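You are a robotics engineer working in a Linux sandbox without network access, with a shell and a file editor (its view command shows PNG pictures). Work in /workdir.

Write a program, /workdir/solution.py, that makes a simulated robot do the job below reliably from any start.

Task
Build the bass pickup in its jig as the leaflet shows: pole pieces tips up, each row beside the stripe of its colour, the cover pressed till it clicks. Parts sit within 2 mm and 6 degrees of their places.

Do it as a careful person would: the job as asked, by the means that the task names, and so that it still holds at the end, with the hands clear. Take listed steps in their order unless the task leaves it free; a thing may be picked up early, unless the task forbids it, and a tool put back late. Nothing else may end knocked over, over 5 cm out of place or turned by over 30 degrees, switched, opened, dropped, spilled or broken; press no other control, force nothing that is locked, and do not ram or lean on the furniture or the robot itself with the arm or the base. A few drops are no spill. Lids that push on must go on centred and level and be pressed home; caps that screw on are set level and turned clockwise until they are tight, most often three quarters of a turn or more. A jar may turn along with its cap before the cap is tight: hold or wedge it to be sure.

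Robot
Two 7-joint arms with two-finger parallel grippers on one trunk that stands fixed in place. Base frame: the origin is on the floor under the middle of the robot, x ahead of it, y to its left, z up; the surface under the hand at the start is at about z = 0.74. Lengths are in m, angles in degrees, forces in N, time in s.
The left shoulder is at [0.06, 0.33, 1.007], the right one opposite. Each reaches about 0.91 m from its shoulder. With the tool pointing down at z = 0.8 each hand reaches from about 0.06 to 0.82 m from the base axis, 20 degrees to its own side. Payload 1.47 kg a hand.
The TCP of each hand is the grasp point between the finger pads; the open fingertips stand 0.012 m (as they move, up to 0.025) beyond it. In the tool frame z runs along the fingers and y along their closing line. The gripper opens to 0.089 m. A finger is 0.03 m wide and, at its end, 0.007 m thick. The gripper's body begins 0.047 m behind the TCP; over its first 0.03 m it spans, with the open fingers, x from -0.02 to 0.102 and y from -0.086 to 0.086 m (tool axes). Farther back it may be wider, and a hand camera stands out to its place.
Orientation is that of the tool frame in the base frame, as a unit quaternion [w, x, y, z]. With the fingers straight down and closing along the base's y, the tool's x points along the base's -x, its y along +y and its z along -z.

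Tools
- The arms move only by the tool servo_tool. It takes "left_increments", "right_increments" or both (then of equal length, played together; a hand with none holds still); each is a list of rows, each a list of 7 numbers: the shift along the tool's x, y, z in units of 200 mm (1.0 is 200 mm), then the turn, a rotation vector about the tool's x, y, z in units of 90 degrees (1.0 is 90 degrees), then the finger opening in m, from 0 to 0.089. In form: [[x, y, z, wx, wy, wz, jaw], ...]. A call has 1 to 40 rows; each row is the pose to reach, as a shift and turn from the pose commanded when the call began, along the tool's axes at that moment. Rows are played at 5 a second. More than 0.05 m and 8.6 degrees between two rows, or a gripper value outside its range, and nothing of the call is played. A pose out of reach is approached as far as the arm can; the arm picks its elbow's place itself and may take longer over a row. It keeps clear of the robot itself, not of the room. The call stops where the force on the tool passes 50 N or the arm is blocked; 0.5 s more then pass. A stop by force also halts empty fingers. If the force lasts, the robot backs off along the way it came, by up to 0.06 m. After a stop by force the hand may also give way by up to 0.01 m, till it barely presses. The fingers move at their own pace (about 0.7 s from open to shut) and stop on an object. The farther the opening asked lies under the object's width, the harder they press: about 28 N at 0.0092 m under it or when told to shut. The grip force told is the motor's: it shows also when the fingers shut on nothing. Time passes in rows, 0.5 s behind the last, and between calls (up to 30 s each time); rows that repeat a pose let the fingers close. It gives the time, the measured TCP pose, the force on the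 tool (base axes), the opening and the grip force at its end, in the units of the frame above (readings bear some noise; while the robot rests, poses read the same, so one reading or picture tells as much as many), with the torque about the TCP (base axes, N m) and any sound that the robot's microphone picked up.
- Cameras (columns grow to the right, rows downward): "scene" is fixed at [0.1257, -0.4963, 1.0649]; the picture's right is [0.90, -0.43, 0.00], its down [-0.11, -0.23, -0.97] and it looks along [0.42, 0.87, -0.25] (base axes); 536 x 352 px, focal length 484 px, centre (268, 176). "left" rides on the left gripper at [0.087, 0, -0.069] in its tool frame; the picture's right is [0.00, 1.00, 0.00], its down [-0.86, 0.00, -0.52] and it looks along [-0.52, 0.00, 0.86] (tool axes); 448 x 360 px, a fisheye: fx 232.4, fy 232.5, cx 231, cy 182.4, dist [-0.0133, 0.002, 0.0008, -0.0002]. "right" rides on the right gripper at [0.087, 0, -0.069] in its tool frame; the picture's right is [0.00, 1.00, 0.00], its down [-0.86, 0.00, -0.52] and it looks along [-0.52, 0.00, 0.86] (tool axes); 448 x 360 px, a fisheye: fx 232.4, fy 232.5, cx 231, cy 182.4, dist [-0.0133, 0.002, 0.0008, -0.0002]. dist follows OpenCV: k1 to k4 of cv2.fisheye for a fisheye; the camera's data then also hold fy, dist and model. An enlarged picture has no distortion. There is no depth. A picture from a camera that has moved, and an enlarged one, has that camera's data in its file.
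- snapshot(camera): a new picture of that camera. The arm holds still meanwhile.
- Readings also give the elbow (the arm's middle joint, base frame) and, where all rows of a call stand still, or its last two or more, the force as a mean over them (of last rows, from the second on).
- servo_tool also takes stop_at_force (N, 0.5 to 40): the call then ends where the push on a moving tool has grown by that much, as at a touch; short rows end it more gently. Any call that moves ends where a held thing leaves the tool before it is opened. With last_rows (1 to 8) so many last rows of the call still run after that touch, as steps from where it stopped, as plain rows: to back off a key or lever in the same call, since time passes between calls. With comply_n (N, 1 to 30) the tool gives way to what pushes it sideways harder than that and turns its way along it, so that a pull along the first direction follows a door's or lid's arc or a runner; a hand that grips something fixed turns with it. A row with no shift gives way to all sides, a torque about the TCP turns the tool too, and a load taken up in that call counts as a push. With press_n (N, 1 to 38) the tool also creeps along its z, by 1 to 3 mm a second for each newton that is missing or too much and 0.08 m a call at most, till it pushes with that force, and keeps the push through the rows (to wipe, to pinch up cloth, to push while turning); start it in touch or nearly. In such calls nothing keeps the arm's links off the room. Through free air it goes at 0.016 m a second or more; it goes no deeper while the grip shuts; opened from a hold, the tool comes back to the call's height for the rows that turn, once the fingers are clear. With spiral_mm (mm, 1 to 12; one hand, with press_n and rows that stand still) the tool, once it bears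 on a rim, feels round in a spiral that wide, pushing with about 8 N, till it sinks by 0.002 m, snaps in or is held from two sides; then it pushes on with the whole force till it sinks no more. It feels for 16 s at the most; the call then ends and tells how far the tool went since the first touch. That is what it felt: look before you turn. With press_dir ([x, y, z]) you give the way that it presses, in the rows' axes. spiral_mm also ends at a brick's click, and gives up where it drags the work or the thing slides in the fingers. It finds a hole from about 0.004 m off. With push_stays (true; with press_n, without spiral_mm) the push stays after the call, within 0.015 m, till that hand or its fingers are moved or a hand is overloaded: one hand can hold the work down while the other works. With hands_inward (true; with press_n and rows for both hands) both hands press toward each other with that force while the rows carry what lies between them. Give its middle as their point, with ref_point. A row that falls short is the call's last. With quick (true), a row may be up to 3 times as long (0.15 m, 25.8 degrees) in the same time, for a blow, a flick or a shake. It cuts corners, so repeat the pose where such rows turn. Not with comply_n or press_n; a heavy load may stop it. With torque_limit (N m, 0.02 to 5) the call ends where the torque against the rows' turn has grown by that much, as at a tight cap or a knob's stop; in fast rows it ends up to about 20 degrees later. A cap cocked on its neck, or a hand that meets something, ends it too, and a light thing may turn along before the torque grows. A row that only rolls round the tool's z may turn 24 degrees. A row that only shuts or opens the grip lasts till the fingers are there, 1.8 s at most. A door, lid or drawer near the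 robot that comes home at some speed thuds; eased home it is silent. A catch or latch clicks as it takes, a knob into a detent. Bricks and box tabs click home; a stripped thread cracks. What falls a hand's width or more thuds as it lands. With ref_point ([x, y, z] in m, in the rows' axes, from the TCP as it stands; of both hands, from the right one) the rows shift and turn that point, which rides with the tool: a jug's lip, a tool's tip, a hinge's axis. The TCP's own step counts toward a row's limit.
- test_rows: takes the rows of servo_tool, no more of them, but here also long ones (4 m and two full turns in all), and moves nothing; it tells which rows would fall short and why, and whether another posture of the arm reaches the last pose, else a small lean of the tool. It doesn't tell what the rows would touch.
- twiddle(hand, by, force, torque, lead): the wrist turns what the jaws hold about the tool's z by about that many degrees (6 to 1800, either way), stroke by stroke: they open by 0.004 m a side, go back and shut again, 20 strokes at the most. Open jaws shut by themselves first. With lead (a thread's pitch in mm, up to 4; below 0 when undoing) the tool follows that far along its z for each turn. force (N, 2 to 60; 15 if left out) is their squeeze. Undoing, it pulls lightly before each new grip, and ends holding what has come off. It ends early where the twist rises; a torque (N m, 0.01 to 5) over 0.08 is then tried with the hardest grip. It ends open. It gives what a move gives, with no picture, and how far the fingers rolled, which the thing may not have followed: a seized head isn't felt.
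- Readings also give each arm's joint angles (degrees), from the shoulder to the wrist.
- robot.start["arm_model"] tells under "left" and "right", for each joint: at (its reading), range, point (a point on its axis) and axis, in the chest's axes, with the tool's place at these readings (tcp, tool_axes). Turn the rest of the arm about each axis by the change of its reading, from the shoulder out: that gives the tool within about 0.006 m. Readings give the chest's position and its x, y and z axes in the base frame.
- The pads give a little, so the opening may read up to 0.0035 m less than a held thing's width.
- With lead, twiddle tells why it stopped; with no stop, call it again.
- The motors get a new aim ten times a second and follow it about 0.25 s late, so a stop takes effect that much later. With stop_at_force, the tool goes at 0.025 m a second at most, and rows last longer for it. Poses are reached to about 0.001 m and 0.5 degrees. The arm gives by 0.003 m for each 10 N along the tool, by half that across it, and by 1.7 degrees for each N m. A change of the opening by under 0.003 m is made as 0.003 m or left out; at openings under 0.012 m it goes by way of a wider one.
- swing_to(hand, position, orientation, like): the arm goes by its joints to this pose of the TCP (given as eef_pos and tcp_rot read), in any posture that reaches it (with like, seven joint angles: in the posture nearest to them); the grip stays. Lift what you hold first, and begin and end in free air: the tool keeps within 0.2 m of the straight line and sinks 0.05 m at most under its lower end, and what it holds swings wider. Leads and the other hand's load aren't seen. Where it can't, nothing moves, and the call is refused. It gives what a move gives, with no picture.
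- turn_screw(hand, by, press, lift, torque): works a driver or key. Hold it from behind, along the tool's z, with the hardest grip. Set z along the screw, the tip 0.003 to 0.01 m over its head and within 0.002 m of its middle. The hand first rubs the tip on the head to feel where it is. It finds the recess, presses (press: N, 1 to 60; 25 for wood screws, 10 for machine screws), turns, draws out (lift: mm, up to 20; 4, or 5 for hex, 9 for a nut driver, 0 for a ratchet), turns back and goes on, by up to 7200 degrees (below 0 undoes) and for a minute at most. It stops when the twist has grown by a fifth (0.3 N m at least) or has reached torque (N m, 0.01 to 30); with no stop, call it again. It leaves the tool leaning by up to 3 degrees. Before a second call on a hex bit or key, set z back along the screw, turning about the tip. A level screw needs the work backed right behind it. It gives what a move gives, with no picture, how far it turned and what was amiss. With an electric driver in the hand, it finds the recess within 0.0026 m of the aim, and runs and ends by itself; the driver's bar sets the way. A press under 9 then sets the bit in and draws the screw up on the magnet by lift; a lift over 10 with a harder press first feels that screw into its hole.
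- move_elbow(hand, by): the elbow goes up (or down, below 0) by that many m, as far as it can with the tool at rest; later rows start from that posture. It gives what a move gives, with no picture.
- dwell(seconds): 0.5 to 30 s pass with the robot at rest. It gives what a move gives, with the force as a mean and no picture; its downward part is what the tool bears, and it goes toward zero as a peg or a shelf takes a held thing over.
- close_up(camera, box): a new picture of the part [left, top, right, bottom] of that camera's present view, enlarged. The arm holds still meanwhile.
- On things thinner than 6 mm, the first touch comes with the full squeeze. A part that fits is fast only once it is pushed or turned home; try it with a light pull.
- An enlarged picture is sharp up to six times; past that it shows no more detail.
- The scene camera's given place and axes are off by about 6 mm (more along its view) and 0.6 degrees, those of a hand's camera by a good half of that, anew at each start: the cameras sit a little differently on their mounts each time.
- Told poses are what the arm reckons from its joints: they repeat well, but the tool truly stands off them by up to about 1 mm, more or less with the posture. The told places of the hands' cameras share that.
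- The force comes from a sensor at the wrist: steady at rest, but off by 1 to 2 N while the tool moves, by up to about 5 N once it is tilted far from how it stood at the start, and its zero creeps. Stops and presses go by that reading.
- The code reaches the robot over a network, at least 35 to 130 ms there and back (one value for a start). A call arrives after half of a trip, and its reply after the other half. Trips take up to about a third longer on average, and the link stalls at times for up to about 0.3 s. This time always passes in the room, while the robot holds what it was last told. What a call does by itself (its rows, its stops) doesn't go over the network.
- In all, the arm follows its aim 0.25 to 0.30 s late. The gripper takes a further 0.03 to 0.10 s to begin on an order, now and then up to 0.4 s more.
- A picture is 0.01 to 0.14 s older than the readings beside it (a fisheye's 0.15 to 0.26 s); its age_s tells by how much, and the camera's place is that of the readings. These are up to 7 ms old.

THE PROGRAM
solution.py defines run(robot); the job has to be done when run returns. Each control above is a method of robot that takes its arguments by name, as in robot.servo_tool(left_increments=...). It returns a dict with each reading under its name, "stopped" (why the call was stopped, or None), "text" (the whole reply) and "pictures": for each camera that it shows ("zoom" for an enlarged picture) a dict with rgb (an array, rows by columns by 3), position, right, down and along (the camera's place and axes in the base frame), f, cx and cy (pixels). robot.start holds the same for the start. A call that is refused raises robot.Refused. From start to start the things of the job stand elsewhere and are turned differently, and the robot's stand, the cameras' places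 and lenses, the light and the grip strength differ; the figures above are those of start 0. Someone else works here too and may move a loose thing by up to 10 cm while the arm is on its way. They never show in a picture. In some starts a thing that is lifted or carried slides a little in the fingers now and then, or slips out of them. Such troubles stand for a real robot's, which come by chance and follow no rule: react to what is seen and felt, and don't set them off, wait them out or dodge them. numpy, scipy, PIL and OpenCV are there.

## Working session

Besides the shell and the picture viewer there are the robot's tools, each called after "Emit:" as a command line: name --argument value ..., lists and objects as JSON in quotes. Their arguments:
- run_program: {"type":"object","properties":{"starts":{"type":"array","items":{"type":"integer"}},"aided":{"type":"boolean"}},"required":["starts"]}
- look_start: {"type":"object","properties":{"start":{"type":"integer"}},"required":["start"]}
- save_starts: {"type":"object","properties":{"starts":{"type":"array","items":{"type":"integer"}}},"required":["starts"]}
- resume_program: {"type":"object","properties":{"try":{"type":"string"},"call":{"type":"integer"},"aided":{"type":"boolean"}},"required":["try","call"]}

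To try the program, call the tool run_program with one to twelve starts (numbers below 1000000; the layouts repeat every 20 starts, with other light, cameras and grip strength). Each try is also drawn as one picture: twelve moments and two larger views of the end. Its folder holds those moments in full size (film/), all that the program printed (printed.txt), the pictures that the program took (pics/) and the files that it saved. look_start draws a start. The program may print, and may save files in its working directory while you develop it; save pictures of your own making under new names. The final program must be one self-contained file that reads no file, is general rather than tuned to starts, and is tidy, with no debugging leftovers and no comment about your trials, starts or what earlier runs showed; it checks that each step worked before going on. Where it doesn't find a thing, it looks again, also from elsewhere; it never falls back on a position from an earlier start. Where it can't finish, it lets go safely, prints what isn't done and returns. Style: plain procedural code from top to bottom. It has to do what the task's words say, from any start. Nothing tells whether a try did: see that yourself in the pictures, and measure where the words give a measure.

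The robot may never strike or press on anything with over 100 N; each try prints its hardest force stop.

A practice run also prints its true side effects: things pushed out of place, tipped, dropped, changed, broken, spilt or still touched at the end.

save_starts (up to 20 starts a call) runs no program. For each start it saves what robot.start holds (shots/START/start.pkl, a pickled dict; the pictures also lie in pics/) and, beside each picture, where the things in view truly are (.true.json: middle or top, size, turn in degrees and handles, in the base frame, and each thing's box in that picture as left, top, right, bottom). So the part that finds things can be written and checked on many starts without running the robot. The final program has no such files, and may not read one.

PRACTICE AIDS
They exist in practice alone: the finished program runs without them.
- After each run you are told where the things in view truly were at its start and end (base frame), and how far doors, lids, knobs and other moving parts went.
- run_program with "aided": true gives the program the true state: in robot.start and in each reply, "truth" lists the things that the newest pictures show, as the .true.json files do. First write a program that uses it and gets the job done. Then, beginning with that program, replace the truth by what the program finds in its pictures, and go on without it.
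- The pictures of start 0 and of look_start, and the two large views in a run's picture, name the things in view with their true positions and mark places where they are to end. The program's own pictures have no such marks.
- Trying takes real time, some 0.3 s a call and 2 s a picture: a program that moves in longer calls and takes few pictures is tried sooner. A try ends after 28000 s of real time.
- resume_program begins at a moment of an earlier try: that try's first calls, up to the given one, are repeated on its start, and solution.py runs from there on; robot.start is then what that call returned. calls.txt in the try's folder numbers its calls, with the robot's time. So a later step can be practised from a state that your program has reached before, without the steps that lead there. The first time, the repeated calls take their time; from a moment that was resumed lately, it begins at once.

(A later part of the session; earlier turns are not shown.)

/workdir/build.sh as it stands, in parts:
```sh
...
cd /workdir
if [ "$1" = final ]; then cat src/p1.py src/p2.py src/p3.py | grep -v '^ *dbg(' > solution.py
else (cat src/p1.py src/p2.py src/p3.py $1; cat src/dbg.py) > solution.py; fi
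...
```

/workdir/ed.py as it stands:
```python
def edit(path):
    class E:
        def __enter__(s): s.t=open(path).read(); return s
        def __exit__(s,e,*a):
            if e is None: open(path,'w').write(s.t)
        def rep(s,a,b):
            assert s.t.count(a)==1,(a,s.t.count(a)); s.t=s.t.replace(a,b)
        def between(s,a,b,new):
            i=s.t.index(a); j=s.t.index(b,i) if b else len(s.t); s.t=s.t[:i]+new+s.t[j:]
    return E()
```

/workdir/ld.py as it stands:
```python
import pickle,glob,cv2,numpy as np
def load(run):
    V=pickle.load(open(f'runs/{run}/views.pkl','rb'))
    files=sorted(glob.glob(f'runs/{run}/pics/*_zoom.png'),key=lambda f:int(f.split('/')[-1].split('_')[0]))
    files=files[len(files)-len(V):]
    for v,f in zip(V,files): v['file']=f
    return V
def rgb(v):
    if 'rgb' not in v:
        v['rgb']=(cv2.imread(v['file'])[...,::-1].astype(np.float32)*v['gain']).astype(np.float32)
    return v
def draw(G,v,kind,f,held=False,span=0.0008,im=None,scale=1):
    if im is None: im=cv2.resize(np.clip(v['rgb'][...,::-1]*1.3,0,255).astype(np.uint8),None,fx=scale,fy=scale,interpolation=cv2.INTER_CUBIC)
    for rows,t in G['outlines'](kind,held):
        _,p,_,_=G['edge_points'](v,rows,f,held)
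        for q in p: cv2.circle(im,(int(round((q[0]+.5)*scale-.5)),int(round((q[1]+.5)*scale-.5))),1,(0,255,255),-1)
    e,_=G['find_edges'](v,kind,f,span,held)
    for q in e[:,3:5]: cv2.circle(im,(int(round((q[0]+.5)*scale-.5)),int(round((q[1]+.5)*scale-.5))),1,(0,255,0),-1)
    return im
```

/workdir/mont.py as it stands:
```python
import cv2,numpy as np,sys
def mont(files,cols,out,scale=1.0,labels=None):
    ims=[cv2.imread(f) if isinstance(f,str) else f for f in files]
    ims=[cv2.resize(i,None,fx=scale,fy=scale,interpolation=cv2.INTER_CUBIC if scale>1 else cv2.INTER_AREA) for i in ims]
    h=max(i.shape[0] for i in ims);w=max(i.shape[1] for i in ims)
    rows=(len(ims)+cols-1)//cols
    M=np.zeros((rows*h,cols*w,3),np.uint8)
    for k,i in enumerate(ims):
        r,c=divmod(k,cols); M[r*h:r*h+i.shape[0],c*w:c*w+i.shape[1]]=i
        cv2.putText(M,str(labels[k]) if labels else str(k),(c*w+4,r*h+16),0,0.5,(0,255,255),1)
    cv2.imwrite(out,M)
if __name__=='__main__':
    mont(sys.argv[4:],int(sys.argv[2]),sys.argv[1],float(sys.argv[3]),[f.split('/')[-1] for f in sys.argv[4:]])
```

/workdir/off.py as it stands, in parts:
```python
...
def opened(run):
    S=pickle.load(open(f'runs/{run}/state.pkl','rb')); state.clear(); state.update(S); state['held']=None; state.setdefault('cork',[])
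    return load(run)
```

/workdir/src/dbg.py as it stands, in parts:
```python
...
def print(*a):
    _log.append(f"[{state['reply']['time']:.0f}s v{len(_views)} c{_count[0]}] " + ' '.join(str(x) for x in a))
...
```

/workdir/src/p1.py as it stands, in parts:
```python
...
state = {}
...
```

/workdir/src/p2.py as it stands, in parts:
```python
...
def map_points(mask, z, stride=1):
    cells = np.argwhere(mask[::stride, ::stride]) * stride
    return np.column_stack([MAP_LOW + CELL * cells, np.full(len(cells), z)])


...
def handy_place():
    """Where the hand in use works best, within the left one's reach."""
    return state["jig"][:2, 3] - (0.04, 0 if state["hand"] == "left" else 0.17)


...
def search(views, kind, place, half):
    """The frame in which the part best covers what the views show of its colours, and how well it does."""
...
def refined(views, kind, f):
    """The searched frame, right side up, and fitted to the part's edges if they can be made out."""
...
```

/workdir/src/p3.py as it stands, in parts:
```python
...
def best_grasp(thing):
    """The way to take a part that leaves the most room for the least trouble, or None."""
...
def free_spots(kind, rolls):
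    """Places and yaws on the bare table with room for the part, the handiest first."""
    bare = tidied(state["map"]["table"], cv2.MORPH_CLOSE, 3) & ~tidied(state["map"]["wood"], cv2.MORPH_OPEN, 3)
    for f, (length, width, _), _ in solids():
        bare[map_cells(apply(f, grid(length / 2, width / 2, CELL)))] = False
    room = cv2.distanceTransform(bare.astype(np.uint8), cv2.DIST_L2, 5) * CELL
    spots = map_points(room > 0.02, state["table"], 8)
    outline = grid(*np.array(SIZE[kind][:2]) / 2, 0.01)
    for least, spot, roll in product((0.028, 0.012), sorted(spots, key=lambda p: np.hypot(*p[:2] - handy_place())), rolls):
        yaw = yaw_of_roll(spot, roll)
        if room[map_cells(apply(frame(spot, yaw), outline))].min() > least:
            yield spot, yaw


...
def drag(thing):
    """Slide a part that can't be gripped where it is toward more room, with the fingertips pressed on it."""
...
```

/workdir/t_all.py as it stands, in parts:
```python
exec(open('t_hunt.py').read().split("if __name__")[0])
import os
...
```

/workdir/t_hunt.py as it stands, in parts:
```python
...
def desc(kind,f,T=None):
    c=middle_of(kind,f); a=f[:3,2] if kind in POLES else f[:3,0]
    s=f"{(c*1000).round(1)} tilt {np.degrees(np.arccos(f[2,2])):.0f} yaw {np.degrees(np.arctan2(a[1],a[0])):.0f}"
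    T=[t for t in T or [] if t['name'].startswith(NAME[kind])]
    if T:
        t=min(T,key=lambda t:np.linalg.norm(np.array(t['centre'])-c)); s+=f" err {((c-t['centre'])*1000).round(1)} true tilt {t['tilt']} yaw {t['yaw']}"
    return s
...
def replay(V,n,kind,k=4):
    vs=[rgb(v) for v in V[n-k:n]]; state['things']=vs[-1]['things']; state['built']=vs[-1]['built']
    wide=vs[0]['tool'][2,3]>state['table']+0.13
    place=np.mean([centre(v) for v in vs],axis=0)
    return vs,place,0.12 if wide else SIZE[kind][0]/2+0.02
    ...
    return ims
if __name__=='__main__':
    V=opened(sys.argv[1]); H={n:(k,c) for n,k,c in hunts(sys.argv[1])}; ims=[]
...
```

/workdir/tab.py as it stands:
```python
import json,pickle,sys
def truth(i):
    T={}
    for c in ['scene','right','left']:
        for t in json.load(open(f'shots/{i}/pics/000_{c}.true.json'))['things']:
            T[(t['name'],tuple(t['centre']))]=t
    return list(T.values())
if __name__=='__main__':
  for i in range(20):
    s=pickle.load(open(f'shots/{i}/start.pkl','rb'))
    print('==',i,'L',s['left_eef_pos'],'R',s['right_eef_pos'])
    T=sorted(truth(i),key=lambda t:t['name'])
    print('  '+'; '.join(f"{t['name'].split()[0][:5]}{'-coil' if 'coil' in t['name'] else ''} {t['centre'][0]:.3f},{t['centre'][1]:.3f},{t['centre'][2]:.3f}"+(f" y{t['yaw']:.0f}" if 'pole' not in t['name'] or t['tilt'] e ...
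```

```bash
cd /workdir && python - <<'E'
from ed import edit
with edit('src/p3.py') as e:
    e.rep('''    spots = map_points(room > 0.02, state["table"], 8)
''','''    spots = sorted((spot for spot in map_points(room > 0.02, state["table"], 8)
                    if np.hypot(*(spot - state["shoulder"])[:2]) > 0.34),
                   key=lambda spot: np.hypot(*spot[:2] - handy_place()))
''')
    e.rep('''product((0.028, 0.012), sorted(spots, key=lambda p: np.hypot(*p[:2] - handy_place())), rolls)''','''product((0.028, 0.012), spots, rolls)''')
E
cat src/t9.py; cat build.sh; grep -n "c64[0-2]\]\|c62[89]\]\|c630\]" runs/041_start3/log.txt | cut -c1-160; sed -n '625,632p' runs/041_start3/calls.txt | cut -c1-160
```

```text
VERBOSE = True
def run(robot):
    restore(robot, '039_start17', 469)
    s = state['stance']
    print('grip', state['held'][1].round(4).tolist(), reading('opening'))
    v = look(tool() @ state['held'][1], 0.08, 0.08)
    print([t for t in _truth[0] if 'cover' in t['name']])
    for k in range(1, 10):
        hit = feel_down(s[2] - 0.002 * k, 3)
        print(k, hit, reading('opening'), reading('wrist_torque'))
    v = look(tool() @ state['held'][1], 0.08, 0.08)
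    print([t for t in _truth[0] if 'cover' in t['name']])
#!/bin/bash
# build.sh [final]
cd /workdir
if [ "$1" = final ]; then cat src/p1.py src/p2.py src/p3.py | grep -v '^ *dbg(' > solution.py
else (cat src/p1.py src/p2.py src/p3.py $1; cat src/dbg.py) > solution.py; fi
python -c "import ast;ast.parse(open('solution.py').read())"
761:[821s v125 c628]     dwell [0.3555, 0.1609, 0.8906] stopped: None J [160.4, 28.6, -131.7, 148.6, 26.1, 54.1, 98.8] F [-0.2, 0.6, 0.5] []
762:[822s v126 c629] hunt blue 4 [546.6 158.1 758.7] tilt 101 yaw -95 TRUE err [-0.4  2.1  1.7] tilt 90 yaw 162.0 merit 0.33
763:[822s v126 c629] route 1 [  0.5084   0.1281   0.8437 270.       0.       0.    ] J [ 71.  20. -49. 121.  21.  47.  99.]
764:[822s v126 c630]     swing_to [0.5079, 0.1274, 0.8438] stopped: None J [69.0, 19.6, -46.9, 121.0, 19.6, 47.1, 100.2] F [-0.4, 0.6, 0.5] []
774:[838s v129 c640]     dwell [0.5082, 0.1885, 0.8437] stopped: None J [68.6, 16.5, -52.5, 125.9, 18.2, 45.5, -86.0] F [-0.3, 0.4, 0.5] []
775:[840s v130 c641] hunt blue 4 [546.5 158.4 758.3] tilt 103 yaw -103 TRUE err [-0.5  2.4  1.3] tilt 90 yaw 162.0 merit 0.58
776:[840s v130 c641] hunt fit [546.5 158.4 758.3] tilt 103 yaw -103 TRUE err [-0.5  2.4  1.3] tilt 90 yaw 162.0
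777:[840s v130 c641] way stance [  0.5341   0.1613   0.7775 166.8114   0.       0.    ] least 0.0175 width 0.0191 opening 0.0271 square 0.0 cost 0.005 sink 0.00
778:[840s v130 c642]     servo_tool [0.5082, 0.1885, 0.8437] stopped: None J [68.6, 16.5, -52.5, 125.9, 18.2, 45.5, -86.0] F [-0.3, 0.5, 0.4] []
779:[843s v130 c642] route 1 [  0.5125   0.1664   0.8433 166.8114   0.       0.    ] J [ 70.  19. -52. 124.  21.  46.  -8.]
625 818.5 s dwell
626 818.6 s close_up
627 820.7 s swing_to
628 822.1 s dwell
629 822.2 s close_up
630 826.4 s swing_to
631 827.8 s dwell
632 828.0 s close_up
```

```bash
cd /workdir && cat off.py; cat > t_board.py <<'E'
exec(open('t_hunt.py').read().split("if __name__")[0])
import zlib,pickle
V=opened('041_start3')
snaps=pickle.load(open('runs/041_start3/snaps.pkl','rb'))
state.update(pickle.loads(zlib.decompress(snaps[641])))
things=state['things']; built=state['built']
vs,place,half=replay(V,130,'blue',4); f,m=search(vs,'blue',place,half); f=refined(vs,'blue',f); print(desc('blue',f,vs[-1]['truth']))
state['things']=[t for t in things if np.linalg.norm(t['frame'][:2,3]-f[:2,3])>0.02]
thing=dict(kind='blue',frame=f); state['things'].append(thing); state['tried']=[]
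for k in range(6):
    w=best_grasp(thing); print(w and {a:np.round(b*1.0,4) for a,b in w.items()})
    if not w: break
    state['tried'].append(w['stance'])
set_jaw=lambda o:None
def travel(s): print('drag at',s.round(4)); return False
move=lambda *a,**k:True
drag(thing)
E
python t_board.py
```

```text
import sys, types, pickle
exec(''.join(open(f'/workdir/src/p{i}.py').read() for i in (1,2,3))); dbg=lambda *a: None
from ld import *
from mont import mont
from tab import truth
np.set_printoptions(precision=3, suppress=True, linewidth=200)
def opened(run):
    S=pickle.load(open(f'runs/{run}/state.pkl','rb')); state.clear(); state.update(S); state['held']=None; state.setdefault('cork',[])
    return load(run)
[546.4 158.4 758.3] tilt 90 yaw -101 err [-0.6  2.4  1.3] true tilt 90 yaw 162.0
{'stance': array([  0.534,   0.161,   0.779, 168.895,   0.   ,   0.   ]), 'least': np.float64(0.0175), 'width': np.float64(0.0175), 'opening': np.float64(0.0255), 'square': np.float64(0.0), 'cost': np.float64(0.0039), 'sink': np.float64(0.003), 'gap': np.float64(0.0), 'merit': np.float64(-0.0039)}
{'stance': array([  0.534,   0.161,   0.779, 168.895,   0.   ,   0.   ]), 'least': np.float64(0.0175), 'width': np.float64(0.0175), 'opening': np.float64(0.0255), 'square': np.float64(0.0), 'cost': np.float64(0.0079), 'sink': np.float64(0.003), 'gap': np.float64(0.0), 'merit': np.float64(-0.0079)}
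None
drag at [  0.535   0.16    0.857 172.875   0.      0.   ]
```

```bash
cd /workdir && ls runs | sed 's/.*start//' | sort -n | uniq | tr '\n' ' '; ./build.sh src/v.py
```

```text
0 1 2 3 4 5 6 7 8 9 10 11 12 13 14 15 16 17 18 19 
```

Emit:
run_program --starts '[112,113,114,115,116,117,118,119,100,101,102,103]'

```text
start 112: the program ran to its end; ended at 455 s after 394 calls; force stops 0; side effects: none; picture: runs/042_start112/film.png
truly, at the start (base frame, m): brass base plate middle [0.552, 0.346, 0.757], turned -60.0 degrees; pickup coil middle [0.351, 0.459, 0.747], turned -26.0 degrees; pickup coil middle [0.301, 0.259, 0.747], turned -32.0 degrees; red-tipped pole piece middle [0.289, 0.081, 0.754], turned -77.0 degrees; blue-tipped pole piece middle [0.354, 0.154, 0.749], turned -117.0 degrees; blue-tipped pole piece middle [0.302, 0.023, 0.754], turned -77.0 degrees; red-tipped pole piece middle [0.47, 0.071, 0.749], turned -97.0 degrees; blue-tipped pole piece middle [0.513, 0.169, 0.749], turned 83.0 degrees; red-tipped pole piece middle [0.462, 0.037, 0.749], turned -45.0 degrees; blue-tipped pole piece middle [0.444, -0.003, 0.749], turned 30.0 degrees; eight-hole pickup cover middle [0.551, 0.02, 0.748], turned 68.0 degrees; magnet block middle [0.316, 0.041, 0.745], turned -77.0 degrees; white power plug middle [0.427, -0.136, 0.745], turned 90.0 degrees; white power lead middle [0.316, -0.16, 0.742]; white power plug middle [0.427, -0.184, 0.745], turned 90.0 degrees; yellow patch plug middle [0.417, -0.246, 0.747], turned 90.0 degrees
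truly, at the end (base frame, m): brass base plate middle [0.429, 0.22, 0.765], turned -90.0 degrees; pickup coil middle [0.417, 0.22, 0.77], turned -90.0 degrees; pickup coil middle [0.44, 0.22, 0.77], turned -90.0 degrees; red-tipped pole piece middle [0.417, 0.192, 0.772], turned -48.0 degrees; blue-tipped pole piece middle [0.441, 0.191, 0.772], turned -123.0 degrees; blue-tipped pole piece middle [0.44, 0.23, 0.772], turned -34.0 degrees; red-tipped pole piece middle [0.417, 0.211, 0.772], turned -79.0 degrees; blue-tipped pole piece middle [0.44, 0.211, 0.772], turned 101.0 degrees; red-tipped pole piece middle [0.417, 0.23, 0.772], turned -123.0 degrees; red-tipped pole piece middle [0.417, 0.249, 0.772], turned -11.0 degrees; blue-tipped pole piece middle [0.44, 0.249, 0.772], turned 57.0 degrees; eight-hole pickup cover middle [0.429, 0.22, 0.771], turned 90.0 degrees; small cork block middle [0.552, 0.346, 0.746], turned -60.0 degrees; white power plug middle [0.427, -0.355, 0.745], turned 90.0 degrees; yellow patch plug middle [0.417, -0.294, 0.747], turned 90.0 degrees; yellow patch lead middle [0.306, -0.27, 0.743]

start 113: the program ran to its end; ended at 455 s after 403 calls; force stops 0; side effects: none; picture: runs/042_start113/film.png
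truly, at the start (base frame, m): brass base plate middle [0.606, 0.335, 0.757], turned -116.0 degrees; pickup coil middle [0.417, 0.395, 0.747], turned 84.0 degrees; pickup coil middle [0.511, 0.332, 0.747], turned -91.0 degrees; red-tipped pole piece middle [0.345, 0.098, 0.749], turned -102.0 degrees; blue-tipped pole piece middle [0.384, 0.029, 0.749], turned 100.0 degrees; blue-tipped pole piece middle [0.43, -0.015, 0.754], turned -90.0 degrees; red-tipped pole piece middle [0.52, -0.022, 0.749], turned -173.0 degrees; blue-tipped pole piece middle [0.344, 0.13, 0.749], turned -4.0 degrees; red-tipped pole piece middle [0.377, 0.097, 0.749], turned 37.0 degrees; red-tipped pole piece middle [0.382, -0.032, 0.749], turned 69.0 degrees; blue-tipped pole piece middle [0.517, -0.065, 0.749], turned 25.0 degrees; eight-hole pickup cover middle [0.608, 0.007, 0.748], turned -66.0 degrees; magnet block middle [0.448, 0.0, 0.745], turned -90.0 degrees; white power lead middle [0.416, -0.21, 0.742]; white power plug middle [0.527, -0.186, 0.745], turned 90.0 degrees; white power plug middle [0.527, -0.234, 0.745], turned 90.0 degrees
truly, at the end (base frame, m): brass base plate middle [0.528, 0.17, 0.765], turned -90.0 degrees; pickup coil middle [0.54, 0.17, 0.77], turned 90.0 degrees; pickup coil middle [0.516, 0.17, 0.77], turned -90.0 degrees; red-tipped pole piece middle [0.516, 0.142, 0.772], turned -77.0 degrees; blue-tipped pole piece middle [0.54, 0.18, 0.772], turned 126.0 degrees; blue-tipped pole piece middle [0.54, 0.161, 0.772], turned -56.0 degrees; red-tipped pole piece middle [0.517, 0.199, 0.772], turned -146.0 degrees; blue-tipped pole piece middle [0.54, 0.142, 0.772], turned 30.0 degrees; red-tipped pole piece middle [0.517, 0.161, 0.772], turned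 112.0 degrees; red-tipped pole piece middle [0.517, 0.18, 0.772], turned 114.0 degrees; blue-tipped pole piece middle [0.54, 0.199, 0.772], turned 56.0 degrees; eight-hole pickup cover middle [0.528, 0.17, 0.771], turned -90.0 degrees; small cork block middle [0.606, 0.334, 0.746], turned -116.0 degrees; yellow patch lead middle [0.406, -0.32, 0.743]; yellow patch plug middle [0.517, -0.344, 0.747], turned 90.0 degrees; yellow patch plug middle [0.517, -0.296, 0.747], turned 90.0 degrees

start 114: the program ran to its end; ended at 523 s after 433 calls; force stops 0; side effects: none; picture: runs/042_start114/film.png
truly, at the start (base frame, m): brass base plate middle [0.636, 0.434, 0.757], turned -90.0 degrees; pickup coil middle [0.639, 0.535, 0.747], turned 144.0 degrees; pickup coil middle [0.481, 0.356, 0.747], turned 79.0 degrees; red-tipped pole piece middle [0.508, 0.235, 0.749], turned 155.0 degrees; blue-tipped pole piece middle [0.407, 0.107, 0.749], turned -91.0 degrees; blue-tipped pole piece middle [0.56, 0.005, 0.749], turned 44.0 degrees; red-tipped pole piece middle [0.394, 0.158, 0.749], turned -32.0 degrees; blue-tipped pole piece middle [0.385, 0.275, 0.749], turned 174.0 degrees; red-tipped pole piece middle [0.599, 0.13, 0.749], turned -24.0 degrees; red-tipped pole piece middle [0.48, 0.086, 0.754], turned -170.0 degrees; blue-tipped pole piece middle [0.492, -0.042, 0.749], turned -50.0 degrees; eight-hole pickup cover middle [0.621, 0.052, 0.748], turned -84.0 degrees; magnet block middle [0.498, 0.1, 0.745], turned -90.0 degrees; white power plug middle [0.577, -0.086, 0.745], turned 90.0 degrees; white power lead middle [0.466, -0.11, 0.742]; white power plug middle [0.577, -0.134, 0.745], turned 90.0 degrees
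truly, at the end (base frame, m): brass base plate middle [0.578, 0.271, 0.765], turned -90.0 degrees; pickup coil middle [0.591, 0.271, 0.77], turned -90.0 degrees; pickup coil middle [0.567, 0.271, 0.77], turned 90.0 degrees; red-tipped pole piece middle [0.567, 0.242, 0.772], turned 141.0 degrees; blue-tipped pole piece middle [0.591, 0.242, 0.772], turned -57.0 degrees; blue-tipped pole piece middle [0.591, 0.261, 0.772], turned 78.0 degrees; red-tipped pole piece middle [0.567, 0.299, 0.772], turned -13.0 degrees; blue-tipped pole piece middle [0.591, 0.299, 0.772], turned 171.0 degrees; red-tipped pole piece middle [0.567, 0.28, 0.772], turned -11.0 degrees; red-tipped pole piece middle [0.567, 0.261, 0.772], turned -153.0 degrees; blue-tipped pole piece middle [0.591, 0.28, 0.772], turned -17.0 degrees; eight-hole pickup cover middle [0.578, 0.271, 0.771], turned -90.0 degrees; magnet block middle [0.498, 0.1, 0.745], turned -90.0 degrees; yellow patch lead middle [0.456, -0.22, 0.743]; white power plug middle [0.577, -0.305, 0.745], turned 90.0 degrees; yellow patch plug middle [0.567, -0.244, 0.747], turned 90.0 degrees

start 115: the program ran to its end; ended at 474 s after 431 calls; force stops 0; side effects: none; picture: runs/042_start115/film.png
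truly, at the start (base frame, m): brass base plate middle [0.585, 0.376, 0.757], turned -88.0 degrees; pickup coil middle [0.587, 0.251, 0.747], turned -105.0 degrees; pickup coil middle [0.43, 0.365, 0.747], turned -129.0 degrees; red-tipped pole piece middle [0.38, 0.095, 0.754], turned -90.0 degrees; blue-tipped pole piece middle [0.333, 0.138, 0.749], turned 119.0 degrees; blue-tipped pole piece middle [0.527, -0.063, 0.749], turned 48.0 degrees; red-tipped pole piece middle [0.311, 0.029, 0.749], turned 15.0 degrees; blue-tipped pole piece middle [0.359, 0.218, 0.749], turned 144.0 degrees; red-tipped pole piece middle [0.528, 0.105, 0.749], turned 6.0 degrees; red-tipped pole piece middle [0.299, 0.145, 0.749], turned 158.0 degrees; blue-tipped pole piece middle [0.479, 0.036, 0.749], turned 101.0 degrees; eight-hole pickup cover middle [0.551, 0.032, 0.748], turned -122.0 degrees; magnet block middle [0.398, 0.05, 0.745], turned -90.0 degrees; white power plug middle [0.477, -0.136, 0.745], turned 90.0 degrees; white power plug middle [0.477, -0.184, 0.745], turned 90.0 degrees; white power lead middle [0.366, -0.16, 0.742]
truly, at the end (base frame, m): brass base plate middle [0.479, 0.22, 0.765], turned -90.0 degrees; pickup coil middle [0.467, 0.22, 0.77], turned -90.0 degrees; pickup coil middle [0.491, 0.221, 0.77], turned -90.0 degrees; red-tipped pole piece middle [0.468, 0.23, 0.772], turned -56.0 degrees; blue-tipped pole piece middle [0.491, 0.192, 0.772], turned 166.0 degrees; blue-tipped pole piece middle [0.491, 0.249, 0.772], turned 79.0 degrees; red-tipped pole piece middle [0.468, 0.211, 0.772], turned 58.0 degrees; blue-tipped pole piece middle [0.491, 0.23, 0.772], turned 161.0 degrees; red-tipped pole piece middle [0.467, 0.249, 0.772],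 turned 19.0 degrees; red-tipped pole piece middle [0.467, 0.192, 0.772], turned -157.0 degrees; blue-tipped pole piece middle [0.491, 0.211, 0.772], turned 125.0 degrees; eight-hole pickup cover middle [0.479, 0.22, 0.771], turned -90.0 degrees; small cork block middle [0.585, 0.376, 0.746], turned -88.0 degrees; magnet block middle [0.398, 0.05, 0.745], turned -90.0 degrees; yellow patch lead middle [0.356, -0.27, 0.743]; yellow patch plug middle [0.467, -0.294, 0.747], turned 90.0 degrees

start 116: the program ran to its end; ended at 536 s after 431 calls; force stops 0; side effects: none; picture: runs/042_start116/film.png
truly, at the start (base frame, m): brass base plate middle [0.462, 0.388, 0.757], turned -107.0 degrees; pickup coil middle [0.251, 0.209, 0.747], turned -91.0 degrees; pickup coil middle [0.276, 0.338, 0.747], turned -3.0 degrees; red-tipped pole piece middle [0.338, 0.127, 0.749], turned 135.0 degrees; blue-tipped pole piece middle [0.526, 0.098, 0.749], turned 42.0 degrees; blue-tipped pole piece middle [0.303, -0.048, 0.749], turned -171.0 degrees; red-tipped pole piece middle [0.412, -0.09, 0.749], turned 163.0 degrees; blue-tipped pole piece middle [0.276, 0.135, 0.749], turned 70.0 degrees; red-tipped pole piece middle [0.366, 0.015, 0.754], turned -90.0 degrees; red-tipped pole piece middle [0.512, 0.129, 0.749], turned -57.0 degrees; blue-tipped pole piece middle [0.442, -0.124, 0.749], turned 13.0 degrees; eight-hole pickup cover middle [0.53, -0.054, 0.748], turned 170.0 degrees; magnet block middle [0.348, 0.0, 0.745], turned -90.0 degrees; white power plug middle [0.427, -0.186, 0.745], turned 90.0 degrees; white power plug middle [0.427, -0.234, 0.745], turned 90.0 degrees; white power lead middle [0.316, -0.21, 0.742]
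truly, at the end (base frame, m): brass base plate middle [0.428, 0.169, 0.765], turned -90.0 degrees; pickup coil middle [0.417, 0.169, 0.77], turned -90.0 degrees; pickup coil middle [0.44, 0.17, 0.77], turned -89.0 degrees; red-tipped pole piece middle [0.417, 0.179, 0.772], turned 169.0 degrees; blue-tipped pole piece middle [0.439, 0.198, 0.772], turned 58.0 degrees; blue-tipped pole piece middle [0.44, 0.141, 0.772], turned -78.0 degrees; red-tipped pole piece middle [0.417, 0.16, 0.772], turned -148.0 degrees; blue-tipped pole piece middle [0.44, 0.179, 0.772], turned 102.0 degrees; red-tipped pole piece middle [0.417, 0.141, 0.772], turned -56.0 degrees; red-tipped pole piece middle [0.417, 0.198, 0.772], turned -36.0 degrees; blue-tipped pole piece middle [0.44, 0.16, 0.772], turned 79.0 degrees; eight-hole pickup cover middle [0.428, 0.169, 0.771], turned 90.0 degrees; small cork block middle [0.462, 0.388, 0.746], turned -107.0 degrees; yellow patch plug middle [0.417, -0.344, 0.747], turned 90.0 degrees; yellow patch plug middle [0.417, -0.296, 0.747], turned 90.0 degrees; yellow patch lead middle [0.306, -0.32, 0.743]

start 117: the program ran to its end; ended at 489 s after 401 calls; force stops 0; side effects: none; picture: runs/042_start117/film.png
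truly, at the start (base frame, m): brass base plate middle [0.504, 0.459, 0.757], turned -110.0 degrees; pickup coil middle [0.38, 0.353, 0.747], turned -48.0 degrees; pickup coil middle [0.373, 0.517, 0.747], turned -51.0 degrees; red-tipped pole piece middle [0.36, 0.261, 0.749], turned -109.0 degrees; blue-tipped pole piece middle [0.324, 0.218, 0.749], turned -62.0 degrees; blue-tipped pole piece middle [0.281, 0.121, 0.749], turned 31.0 degrees; red-tipped pole piece middle [0.308, 0.051, 0.749], turned 62.0 degrees; blue-tipped pole piece middle [0.374, 0.188, 0.749], turned -60.0 degrees; red-tipped pole piece middle [0.608, 0.131, 0.749], turned 156.0 degrees; red-tipped pole piece middle [0.373, 0.032, 0.749], turned 145.0 degrees; blue-tipped pole piece middle [0.422, -0.031, 0.749], turned -101.0 degrees; eight-hole pickup cover middle [0.525, 0.096, 0.748], turned -88.0 degrees; white power plug middle [0.477, -0.086, 0.745], turned 90.0 degrees; magnet block middle [0.398, 0.1, 0.745], turned -90.0 degrees; white power plug middle [0.477, -0.134, 0.745], turned 90.0 degrees; white power lead middle [0.366, -0.11, 0.742]
truly, at the end (base frame, m): brass base plate middle [0.479, 0.27, 0.765], turned -90.0 degrees; pickup coil middle [0.467, 0.27, 0.77], turned -90.0 degrees; pickup coil middle [0.49, 0.271, 0.77], turned -90.0 degrees; red-tipped pole piece middle [0.467, 0.299, 0.772], turned -104.0 degrees; blue-tipped pole piece middle [0.49, 0.28, 0.772], turned -50.0 degrees; blue-tipped pole piece middle [0.49, 0.262, 0.772], turned 56.0 degrees; red-tipped pole piece middle [0.468, 0.28, 0.772], turned 103.0 degrees; blue-tipped pole piece middle [0.49, 0.299, 0.772], turned -46.0 degrees; red-tipped pole piece middle [0.468, 0.261, 0.772], turned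 169.0 degrees; red-tipped pole piece middle [0.467, 0.242, 0.772], turned 146.0 degrees; blue-tipped pole piece middle [0.49, 0.242, 0.772], turned -76.0 degrees; eight-hole pickup cover middle [0.479, 0.27, 0.771], turned -90.0 degrees; magnet block middle [0.398, 0.1, 0.745], turned -90.0 degrees; small cork block middle [0.504, 0.459, 0.746], turned -110.0 degrees; white power plug middle [0.477, -0.305, 0.745], turned 90.0 degrees; yellow patch lead middle [0.356, -0.22, 0.743]

start 118: the program ran to its end; ended at 494 s after 407 calls; force stops 0; side effects: none; picture: runs/042_start118/film.png
truly, at the start (base frame, m): brass base plate middle [0.551, 0.32, 0.757], turned -95.0 degrees; pickup coil middle [0.394, 0.117, 0.747], turned 41.0 degrees; pickup coil middle [0.466, 0.319, 0.747], turned -62.0 degrees; red-tipped pole piece middle [0.351, 0.054, 0.749], turned -153.0 degrees; blue-tipped pole piece middle [0.338, 0.018, 0.749], turned -104.0 degrees; blue-tipped pole piece middle [0.419, -0.094, 0.749], turned 66.0 degrees; red-tipped pole piece middle [0.522, -0.063, 0.749], turned -41.0 degrees; blue-tipped pole piece middle [0.466, 0.045, 0.754], turned -90.0 degrees; red-tipped pole piece middle [0.402, 0.002, 0.749], turned 125.0 degrees; red-tipped pole piece middle [0.379, -0.035, 0.749], turned -74.0 degrees; blue-tipped pole piece middle [0.496, -0.019, 0.749], turned 31.0 degrees; eight-hole pickup cover middle [0.608, -0.021, 0.748], turned 25.0 degrees; magnet block middle [0.448, 0.0, 0.745], turned -90.0 degrees; white power lead middle [0.416, -0.21, 0.742]; white power plug middle [0.527, -0.186, 0.745], turned 90.0 degrees; white power plug middle [0.527, -0.234, 0.745], turned 90.0 degrees
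truly, at the end (base frame, m): brass base plate middle [0.529, 0.171, 0.765], turned -90.0 degrees; pickup coil middle [0.541, 0.171, 0.77], turned 90.0 degrees; pickup coil middle [0.517, 0.17, 0.77], turned -90.0 degrees; red-tipped pole piece middle [0.517, 0.18, 0.772], turned -123.0 degrees; blue-tipped pole piece middle [0.541, 0.161, 0.772], turned -56.0 degrees; blue-tipped pole piece middle [0.54, 0.18, 0.772], turned 109.0 degrees; red-tipped pole piece middle [0.517, 0.199, 0.772], turned 12.0 degrees; blue-tipped pole piece middle [0.54, 0.199, 0.772], turned -56.0 degrees; red-tipped pole piece middle [0.517, 0.142, 0.772], turned -145.0 degrees; red-tipped pole piece middle [0.517, 0.161, 0.772], turned -33.0 degrees; blue-tipped pole piece middle [0.541, 0.142, 0.772], turned 125.0 degrees; eight-hole pickup cover middle [0.529, 0.171, 0.771], turned 91.0 degrees; small cork block middle [0.552, 0.32, 0.746], turned -95.0 degrees; yellow patch lead middle [0.407, -0.32, 0.743]; yellow patch plug middle [0.517, -0.344, 0.747], turned 90.0 degrees; yellow patch plug middle [0.517, -0.296, 0.747], turned 90.0 degrees

start 119: the program ran to its end; ended at 453 s after 374 calls; force stops 0; side effects: none; picture: runs/042_start119/film.png
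truly, at the start (base frame, m): brass base plate middle [0.482, 0.336, 0.757], turned -105.0 degrees; pickup coil middle [0.551, 0.221, 0.747], turned 108.0 degrees; pickup coil middle [0.374, 0.4, 0.747], turned 75.0 degrees; red-tipped pole piece middle [0.348, 0.181, 0.749], turned -99.0 degrees; blue-tipped pole piece middle [0.447, 0.013, 0.749], turned -98.0 degrees; blue-tipped pole piece middle [0.515, -0.02, 0.749], turned -174.0 degrees; red-tipped pole piece middle [0.476, -0.084, 0.749], turned -112.0 degrees; blue-tipped pole piece middle [0.313, 0.168, 0.749], turned -14.0 degrees; red-tipped pole piece middle [0.285, 0.107, 0.749], turned 86.0 degrees; red-tipped pole piece middle [0.493, 0.074, 0.749], turned 116.0 degrees; blue-tipped pole piece middle [0.339, 0.092, 0.749], turned -176.0 degrees; eight-hole pickup cover middle [0.549, 0.099, 0.748], turned -95.0 degrees; small cork block middle [0.482, 0.336, 0.746], turned -105.0 degrees; magnet block middle [0.348, 0.0, 0.745], turned -90.0 degrees; white power plug middle [0.427, -0.186, 0.745], turned 90.0 degrees; white power plug middle [0.427, -0.234, 0.745], turned 90.0 degrees
truly, at the end (base frame, m): brass base plate middle [0.429, 0.17, 0.765], turned -90.0 degrees; pickup coil middle [0.44, 0.17, 0.77], turned 91.0 degrees; pickup coil middle [0.417, 0.17, 0.77], turned 90.0 degrees; red-tipped pole piece middle [0.416, 0.198, 0.772], turned -78.0 degrees; blue-tipped pole piece middle [0.44, 0.18, 0.772], turned -68.0 degrees; blue-tipped pole piece middle [0.441, 0.16, 0.772], turned -146.0 degrees; red-tipped pole piece middle [0.417, 0.16, 0.772], turned -78.0 degrees; blue-tipped pole piece middle [0.441, 0.141, 0.772], turned 12.0 degrees; red-tipped pole piece middle [0.417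, 0.179, 0.772], turned 120.0 degrees; red-tipped pole piece middle [0.417, 0.141, 0.772], turned 172.0 degrees; blue-tipped pole piece middle [0.44, 0.199, 0.772], turned -146.0 degrees; eight-hole pickup cover middle [0.429, 0.17, 0.771], turned -90.0 degrees; small cork block middle [0.482, 0.336, 0.746], turned -105.0 degrees; yellow patch plug middle [0.417, -0.344, 0.747], turned 90.0 degrees; yellow patch plug middle [0.417, -0.296, 0.747], turned 90.0 degrees; yellow patch lead middle [0.307, -0.32, 0.743]

start 100: the program ran to its end; ended at 490 s after 412 calls; force stops 0; side effects: none; picture: runs/042_start100/film.png
truly, at the start (base frame, m): brass base plate middle [0.514, 0.484, 0.757], turned -110.0 degrees; pickup coil middle [0.689, 0.319, 0.747], turned -158.0 degrees; pickup coil middle [0.441, 0.296, 0.747], turned 8.0 degrees; red-tipped pole piece middle [0.437, 0.248, 0.749], turned -13.0 degrees; blue-tipped pole piece middle [0.419, 0.119, 0.749], turned 104.0 degrees; blue-tipped pole piece middle [0.556, 0.087, 0.749], turned 44.0 degrees; red-tipped pole piece middle [0.608, -0.04, 0.749], turned 18.0 degrees; blue-tipped pole piece middle [0.491, 0.195, 0.749], turned 21.0 degrees; red-tipped pole piece middle [0.655, 0.172, 0.749], turned 6.0 degrees; red-tipped pole piece middle [0.431, 0.084, 0.749], turned -140.0 degrees; blue-tipped pole piece middle [0.469, 0.004, 0.749], turned -143.0 degrees; eight-hole pickup cover middle [0.667, 0.084, 0.748], turned 157.0 degrees; magnet block middle [0.498, 0.1, 0.745], turned -90.0 degrees; white power plug middle [0.577, -0.086, 0.745], turned 90.0 degrees; white power lead middle [0.466, -0.11, 0.742]; white power plug middle [0.577, -0.134, 0.745], turned 90.0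 degrees
truly, at the end (base frame, m): brass base plate middle [0.579, 0.27, 0.765], turned -90.0 degrees; pickup coil middle [0.59, 0.271, 0.77], turned 90.0 degrees; pickup coil middle [0.567, 0.271, 0.77], turned -90.0 degrees; red-tipped pole piece middle [0.567, 0.299, 0.772], turned -11.0 degrees; blue-tipped pole piece middle [0.591, 0.28, 0.772], turned 121.0 degrees; blue-tipped pole piece middle [0.591, 0.242, 0.772], turned 44.0 degrees; red-tipped pole piece middle [0.567, 0.242, 0.772], turned 8.0 degrees; blue-tipped pole piece middle [0.591, 0.261, 0.772], turned 20.0 degrees; red-tipped pole piece middle [0.568, 0.28, 0.772], turned 12.0 degrees; red-tipped pole piece middle [0.568, 0.261, 0.772], turned -106.0 degrees; blue-tipped pole piece middle [0.591, 0.299, 0.772], turned -114.0 degrees; eight-hole pickup cover middle [0.579, 0.27, 0.771], turned 90.0 degrees; magnet block middle [0.498, 0.1, 0.745], turned -90.0 degrees; small cork block middle [0.514, 0.484, 0.746], turned -110.0 degrees; yellow patch lead middle [0.456, -0.22, 0.743]; white power plug middle [0.577, -0.305, 0.745], turned 90.0 degrees

start 101: the program ran to its end; ended at 570 s after 471 calls; force stops 0; side effects: none; picture: runs/042_start101/film.png
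truly, at the start (base frame, m): brass base plate middle [0.538, 0.349, 0.757], turned -117.0 degrees; pickup coil middle [0.682, 0.183, 0.747], turned -57.0 degrees; pickup coil middle [0.423, 0.189, 0.747], turned -155.0 degrees; red-tipped pole piece middle [0.446, 0.121, 0.749], turned 42.0 degrees; blue-tipped pole piece middle [0.452, -0.036, 0.745], turned -92.0 degrees; eight-hole pickup cover middle [0.656, -0.041, 0.748], turned -72.0 degrees; magnet block middle [0.507, 0.012, 0.745], turned -90.0 degrees; white power lead middle [0.466, -0.21, 0.742]; white power plug middle [0.577, -0.186, 0.745], turned 90.0 degrees; white power plug middle [0.577, -0.234, 0.745], turned 90.0 degrees; yellow patch plug middle [0.567, -0.296, 0.747], turned 90.0 degrees; yellow patch lead middle [0.457, -0.32, 0.743]; yellow patch plug middle [0.567, -0.344, 0.747], turned 90.0 degrees
truly, at the end (base frame, m): brass base plate middle [0.579, 0.17, 0.765], turned -90.0 degrees; pickup coil middle [0.567, 0.17, 0.77], turned -90.0 degrees; pickup coil middle [0.59, 0.17, 0.77], turned -90.0 degrees; red-tipped pole piece middle [0.568, 0.179, 0.772], turned 56.0 degrees; blue-tipped pole piece middle [0.591, 0.18, 0.772], turned 58.0 degrees; blue-tipped pole piece middle [0.591, 0.161, 0.772], turned 76.0 degrees; red-tipped pole piece middle [0.567, 0.142, 0.772], turned 34.0 degrees; blue-tipped pole piece middle [0.591, 0.142, 0.772], turned -72.0 degrees; red-tipped pole piece middle [0.568, 0.161, 0.772], turned -56.0 degrees; red-tipped pole piece middle [0.568, 0.198, 0.772], turned 124.0 degrees; blue-tipped pole piece middle [0.591, 0.199, 0.772], turned -168.0 degrees; eight-hole pickup cover middle [0.579, 0.17, 0.771], turned -90.0 degrees; small cork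 block middle [0.538, 0.349, 0.746], turned -117.0 degrees; yellow patch lead middle [0.457, -0.32, 0.743]; magnet block middle [0.507, 0.012, 0.745], turned -90.0 degrees; white power lead middle [0.466, -0.21, 0.742]

start 102: the program ran to its end; ended at 452 s after 374 calls; force stops 0; side effects: none; picture: runs/042_start102/film.png
truly, at the start (base frame, m): brass base plate middle [0.582, 0.337, 0.757], turned -69.0 degrees; pickup coil middle [0.443, 0.299, 0.747], turned -20.0 degrees; pickup coil middle [0.345, 0.311, 0.747], turned -108.0 degrees; red-tipped pole piece middle [0.398, 0.136, 0.749], turned 124.0 degrees; blue-tipped pole piece middle [0.358, 0.182, 0.749], turned 115.0 degrees; blue-tipped pole piece middle [0.447, 0.106, 0.749], turned 30.0 degrees; red-tipped pole piece middle [0.43, -0.045, 0.754], turned -90.0 degrees; blue-tipped pole piece middle [0.419, 0.18, 0.749], turned -156.0 degrees; red-tipped pole piece middle [0.62, 0.135, 0.749], turned 1.0 degrees; red-tipped pole piece middle [0.555, 0.003, 0.749], turned -121.0 degrees; blue-tipped pole piece middle [0.563, -0.083, 0.749], turned 64.0 degrees; eight-hole pickup cover middle [0.62, 0.019, 0.748], turned -89.0 degrees; white power plug middle [0.527, -0.186, 0.745], turned 90.0 degrees; white power lead middle [0.416, -0.21, 0.742]; magnet block middle [0.448, 0.0, 0.745], turned -90.0 degrees; white power plug middle [0.527, -0.234, 0.745], turned 90.0 degrees
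truly, at the end (base frame, m): brass base plate middle [0.529, 0.171, 0.765], turned -90.0 degrees; pickup coil middle [0.54, 0.171, 0.77], turned -89.0 degrees; pickup coil middle [0.517, 0.171, 0.77], turned -90.0 degrees; red-tipped pole piece middle [0.517, 0.199, 0.772], turned 144.0 degrees; blue-tipped pole piece middle [0.54, 0.18, 0.772], turned 124.0 degrees; blue-tipped pole piece middle [0.54, 0.142, 0.772], turned 42.0 degrees; red-tipped pole piece middle [0.518, 0.18, 0.772], turned -57.0 degrees; blue-tipped pole piece middle [0.54, 0.161, 0.772], turned -146.0 degrees; red-tipped pole piece middle [0.518, 0.161, 0.772], turned 11.0 degrees; red-tipped pole piece middle [0.517, 0.142, 0.772], turned -93.0 degrees; blue-tipped pole piece middle [0.54, 0.199, 0.772], turned 95.0 degrees; eight-hole pickup cover middle [0.529, 0.171, 0.771], turned -90.0 degrees; small cork block middle [0.582, 0.337, 0.746], turned -69.0 degrees; yellow patch lead middle [0.406, -0.32, 0.743]; yellow patch plug middle [0.517, -0.344, 0.747], turned 90.0 degrees; yellow patch plug middle [0.517, -0.296, 0.747], turned 90.0 degrees

start 103: the program ran to its end; ended at 446 s after 374 calls; force stops 0; side effects: none; picture: runs/042_start103/film.png
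truly, at the start (base frame, m): brass base plate middle [0.619, 0.349, 0.757], turned -119.0 degrees; pickup coil middle [0.415, 0.409, 0.747], turned -119.0 degrees; pickup coil middle [0.452, 0.159, 0.747], turned 20.0 degrees; red-tipped pole piece middle [0.446, 0.104, 0.749], turned -7.0 degrees; blue-tipped pole piece middle [0.48, 0.015, 0.754], turned -90.0 degrees; blue-tipped pole piece middle [0.579, -0.097, 0.749], turned 152.0 degrees; red-tipped pole piece middle [0.417, 0.022, 0.749], turned 1.0 degrees; blue-tipped pole piece middle [0.516, 0.045, 0.754], turned -90.0 degrees; red-tipped pole piece middle [0.406, 0.057, 0.749], turned -47.0 degrees; red-tipped pole piece middle [0.567, -0.044, 0.749], turned -27.0 degrees; blue-tipped pole piece middle [0.43, -0.131, 0.749], turned -167.0 degrees; eight-hole pickup cover middle [0.648, -0.007, 0.748], turned -60.0 degrees; magnet block middle [0.498, 0.0, 0.745], turned -90.0 degrees; white power lead middle [0.466, -0.21, 0.742]; white power plug middle [0.577, -0.186, 0.745], turned 90.0 degrees; white power plug middle [0.577, -0.234, 0.745], turned 90.0 degrees
truly, at the end (base frame, m): brass base plate middle [0.579, 0.17, 0.765], turned -90.0 degrees; pickup coil middle [0.567, 0.17, 0.77], turned -90.0 degrees; pickup coil middle [0.59, 0.17, 0.77], turned 91.0 degrees; red-tipped pole piece middle [0.567, 0.141, 0.772], turned 12.0 degrees; blue-tipped pole piece middle [0.59, 0.18, 0.772], turned -55.0 degrees; blue-tipped pole piece middle [0.59, 0.198, 0.772], turned -166.0 degrees; red-tipped pole piece middle [0.568, 0.198, 0.772], turned 33.0 degrees; blue-tipped pole piece middle [0.59, 0.141, 0.772], turned -78.0 degrees; red-tipped pole piece middle [0.568, 0.179, 0.772], turned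 -11.0 degrees; red-tipped pole piece middle [0.568, 0.16, 0.772], turned 9.0 degrees; blue-tipped pole piece middle [0.591, 0.161, 0.772], turned -122.0 degrees; eight-hole pickup cover middle [0.579, 0.17, 0.771], turned -90.0 degrees; small cork block middle [0.619, 0.349, 0.746], turned -119.0 degrees; yellow patch lead middle [0.457, -0.32, 0.743]; magnet block middle [0.498, 0.0, 0.745], turned -90.0 degrees; white power lead middle [0.466, -0.21, 0.742]
```

```bash
cd /workdir; python dg.py 042 170 | grep -v "real \|cover felt 0\.[0-5]" | head -90
```

```text
== 042_start100
  [127s v25 c104] second look [-0.038 0.01 -0.055] height 0.0 share 0.0
  [164s v33 c131] hunt fit [709.3 385.8 748.4] tilt 0 yaw 20
  [182s v34 c143] held coil 0.003 change [ 1.111 0.048 -2.417] [-0.575 -0.935 0.004] share 0.93
  [280s v47 c230] down red 1 touched True left 4.1 xy [ 0.116 -0.504 ] F [0.4, 0.0, 0.3]
  [314s v52 c261] down red 1 touched True left 4.8 xy [ 0.128 -0.410] F [-0.1, -0.4, 0.8]
  [485s v72 c408] cover felt 0.9
  [487s v73 c411] DONE
== 042_start101
  [90s v21 c77] second look [ 0.455 -0.654 0.825] height -1.7 share 0.0
  [125s v29 c105] hunt fit [700.6 233.2 748.9] tilt 0 yaw -52
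  [140s v30 c117] held coil 0.003 change [ 1.692 -0.384 -2.948] [ 0.116 -0.557 0.040] share 0.97
  [331s v55 c285] down blue 1 touched True left 4.2 xy [ 0.066 -0.043] F [0.1, -0.6, 0.4]
  [378s v61 c325] first look blue [ 0.447 -0.035 0.758] moved 0.005 [ 0.444 -0.038 0.758] share 0.22
  [378s v61 c325] not sighted blue [ 0.447 -0.035 0.758]
  [410s v69 c350] hunt fit [452.6 -36.6 746. ] tilt 90 yaw 179
  [435s v69 c362] set aside blue [0.484 0.172 0.741] [225. 70. 0.] True dz -0.722 [115.3, 70.6, -62.1, 134.3, -14.8, 28.8, 123.0]
  [496s v75 c408] set aside blue [0.484 0.172 0.741] [90. -0. 0.] True dz 0.027 [66.9, 23.4, -44.1, 130.3, 28.3, 35.8, -88.7]
  [565s v82 c467] cover felt 0.6
  [567s v83 c470] DONE
== 042_start102
  [449s v63 c373] DONE
== 042_start103
  [440s v62 c370] cover felt 0.7
  [443s v63 c373] DONE
== 042_start112
  [62s v16 c47] first look plate [0.556 0.349 0.746] moved 0.005 [0.551 0.346 0.755] share 1.0
  [268s v43 c227] down red 1 touched True left 3.81 xy [ 0.069 -0.704] F [-0.6, 0.3, 0.6]
  [301s v48 c258] down blue 1 touched True left 14.11 xy [-0.152 0.116] F [-0.2, 0.6, 0.5]
  [304s v49 c262] down blue 2 touched True left 12.71 xy [0.111 1.391] F [-0.3, 0.5, -0.4]
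  [308s v50 c266] down blue 3 touched True left 4.5 xy [-0.330 -0.538] F [-0.1, 0.8, -0.5]
  [405s v63 c351] down blue 1 touched True left 5.0 xy [-0.156 -0.700] F [-0.6, -0.2, 0.4]
  [450s v67 c390] cover felt 0.6
  [453s v68 c393] DONE
== 042_start113
  [133s v26 c115] held coil 0.003 change [ 1.292 -0.046 -1.965] [-0.763 -0.585 0.078] share 0.97
  [268s v44 c239] NOT ARRIVED [ 0.517 -0.065 0.795 60. 0. 0. ] [ 0.519 -0.063 0.796] [0.3, 0.9, -0.3]
  [301s v52 c265] hunt fit [516.7 -65.3 749.6] tilt 0 yaw 0
  [452s v70 c402] DONE
== 042_start114
  [68s v17 c55] LOST plate 0.042 [0.635 0.434 0.795]
  [108s v25 c85] hunt fit [634. 435.1 754.4] tilt 0 yaw -91
  [197s v33 c153] set aside coil [0.452 0.236 0.740] [97. 12. 0.] True dz 0.462 [68.7, 16.7, -61.8, 143.8, 49.9, 35.4, -118.4]
  [520s v73 c432] DONE
== 042_start115
  [284s v47 c254] down blue 1 touched True left 4.3 xy [-0.319 0.184] F [-0.5, 0.2, 0.7]
  [346s v56 c312] down blue 1 touched True left 13.9 xy [ 0.347 -0.084] F [-0.4, 0.3, -0.2]
  [349s v57 c316] down blue 2 touched True left 14.1 xy [-0.060 1.410] F [-0.1, 0.0, 0.0]
  [352s v58 c320] down blue 3 touched True left 14.1 xy [ 0.148 -0.251] F [0.1, 0.3, -0.3]
  [355s v59 c324] down blue 4 touched True left 13.91 xy [ 0.624 -0.183] F [-0.4, 0.2, -0.3]
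  [359s v60 c328] down blue 5 touched True left 14.11 xy [-0.203 -0.076] F [-0.3, 0.2, -0.1]
  [362s v61 c332] down blue 6 touched True left 12.8 xy [-0.035 2.030] F [-0.9, 0.6, 0.3]
  [365s v62 c336] down blue 7 touched True left 15.2 xy [ 0.496 -1.267 ] F [-0.3, 0.3, 0.4]
  [373s v62 c341] set aside blue [0.388 0.22 0.740] [91. -0. 0.] True dz -0.707 [107.9, 12.3, -84.9, 153.2, 26.4, 28.3, -88.9]
  [469s v73 c427] cover felt 0.6
  [472s v74 c430] DONE
== 042_start116
  [79s v18 c59] held plate 0.003 change [ 0.346 -0.770 -1.924] [-0.003 -0.697 -0.113] share 0.91
  [113s v21 c86] set aside coil [0.404 0.316 0.740] [148. -0. 0.] True dz 0.517 [82.8, 14.8, -74.4, 149.6, 29.7, 29.7, -49.8]
  [172s v27 c131] set aside coil [0.404 0.316 0.740] [148. 0. 0.] True dz 0.316 [82.9, 14.7, -74.5, 149.8, 30.0, 29.4, -50.1]
  [266s v39 c210] down red 1 touched True left 14.2 xy [-0.027 -1.065] F [-0.7, 0.4, 0.3]
  [270s v40 c214] down red 2 touched True left 15.2 xy [-0.434 0.913] F [0.1, -0.3, -0.1]
  [272s v41 c216] held red 0.003 change [ 1.721 0.050 -0.224] [ 0.294 -6.381 0.010] share 0.85
  [275s v41 c218] down red 3 touched True left 4.9 xy [ 0.318 -0.905] F [-0.2, 0.0, 1.2]
  [476s v66 c384] down blue 1 touched True left 15.6 xy [ 0.609 -0.633] F [-0.6, -2.2, 0.1]
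  [481s v67 c388] down blue 2 touched True left 3.8 xy [-0.131 0.190] F [0.0, 0.1, 0.3]
  [532s v71 c427] cover felt 0.6
  [534s v72 c430] DONE
== 042_start117
  [244s v39 c200] down red 1 touched True left 4.51 xy [-0.009 -0.856] F [-0.9, -0.7, 1.0]
  [276s v42 c225] set aside red [0.388 0.236 0.740] [94. -0. 0.] True dz -0.072 [108.4, 11.9, -85.9, 153.8, 26.4, 27.7, -87.4]
  [286s v44 c235] second look [ 0.193 -0.092 -0.556] height -1.9 share 1.0
  [336s v50 c277] down blue 1 touched True left 4.6 xy [ 0.154 -0.647 ] F [-1.5, -0.7, 0.6]
  [484s v66 c397] cover felt 0.7
  [487s v67 c400] DONE
== 042_start118
  [89s v20 c74] first look coil [0.474 0.301 0.754] moved 0.019 [0.465 0.319 0.754] share 0.97
  [103s v22 c86] held coil 0.003 change [ 0.439 0.090 -3.506] [ 0.357 -0.403 0.127] share 1.0
  [156s v29 c131] second look [-0.430 -0.765 -1.252] height -4.2 share 0.0
  [194s v37 c157] hunt fit [ 469.3 -131.3 749. ] tilt 0 yaw -0
  [328s v53 c268] second look [-0.066 -0.710 -0.705] height -2.4 share 1.0
  [347s v55 c283] down blue 1 touched True left 1.91 xy [-0.188 -0.673] F [-0.1, -0.3, 0.1]
  [364s v58 c299] second look [-0.010 -0.431 -0.496] height -1.7 share 1.0
  [489s v71 c403] cover felt 0.9
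  [491s v72 c406] DONE
== 042_start119
  [448s v62 c370] cover felt 0.9
  [451s v63 c373] DONE
```

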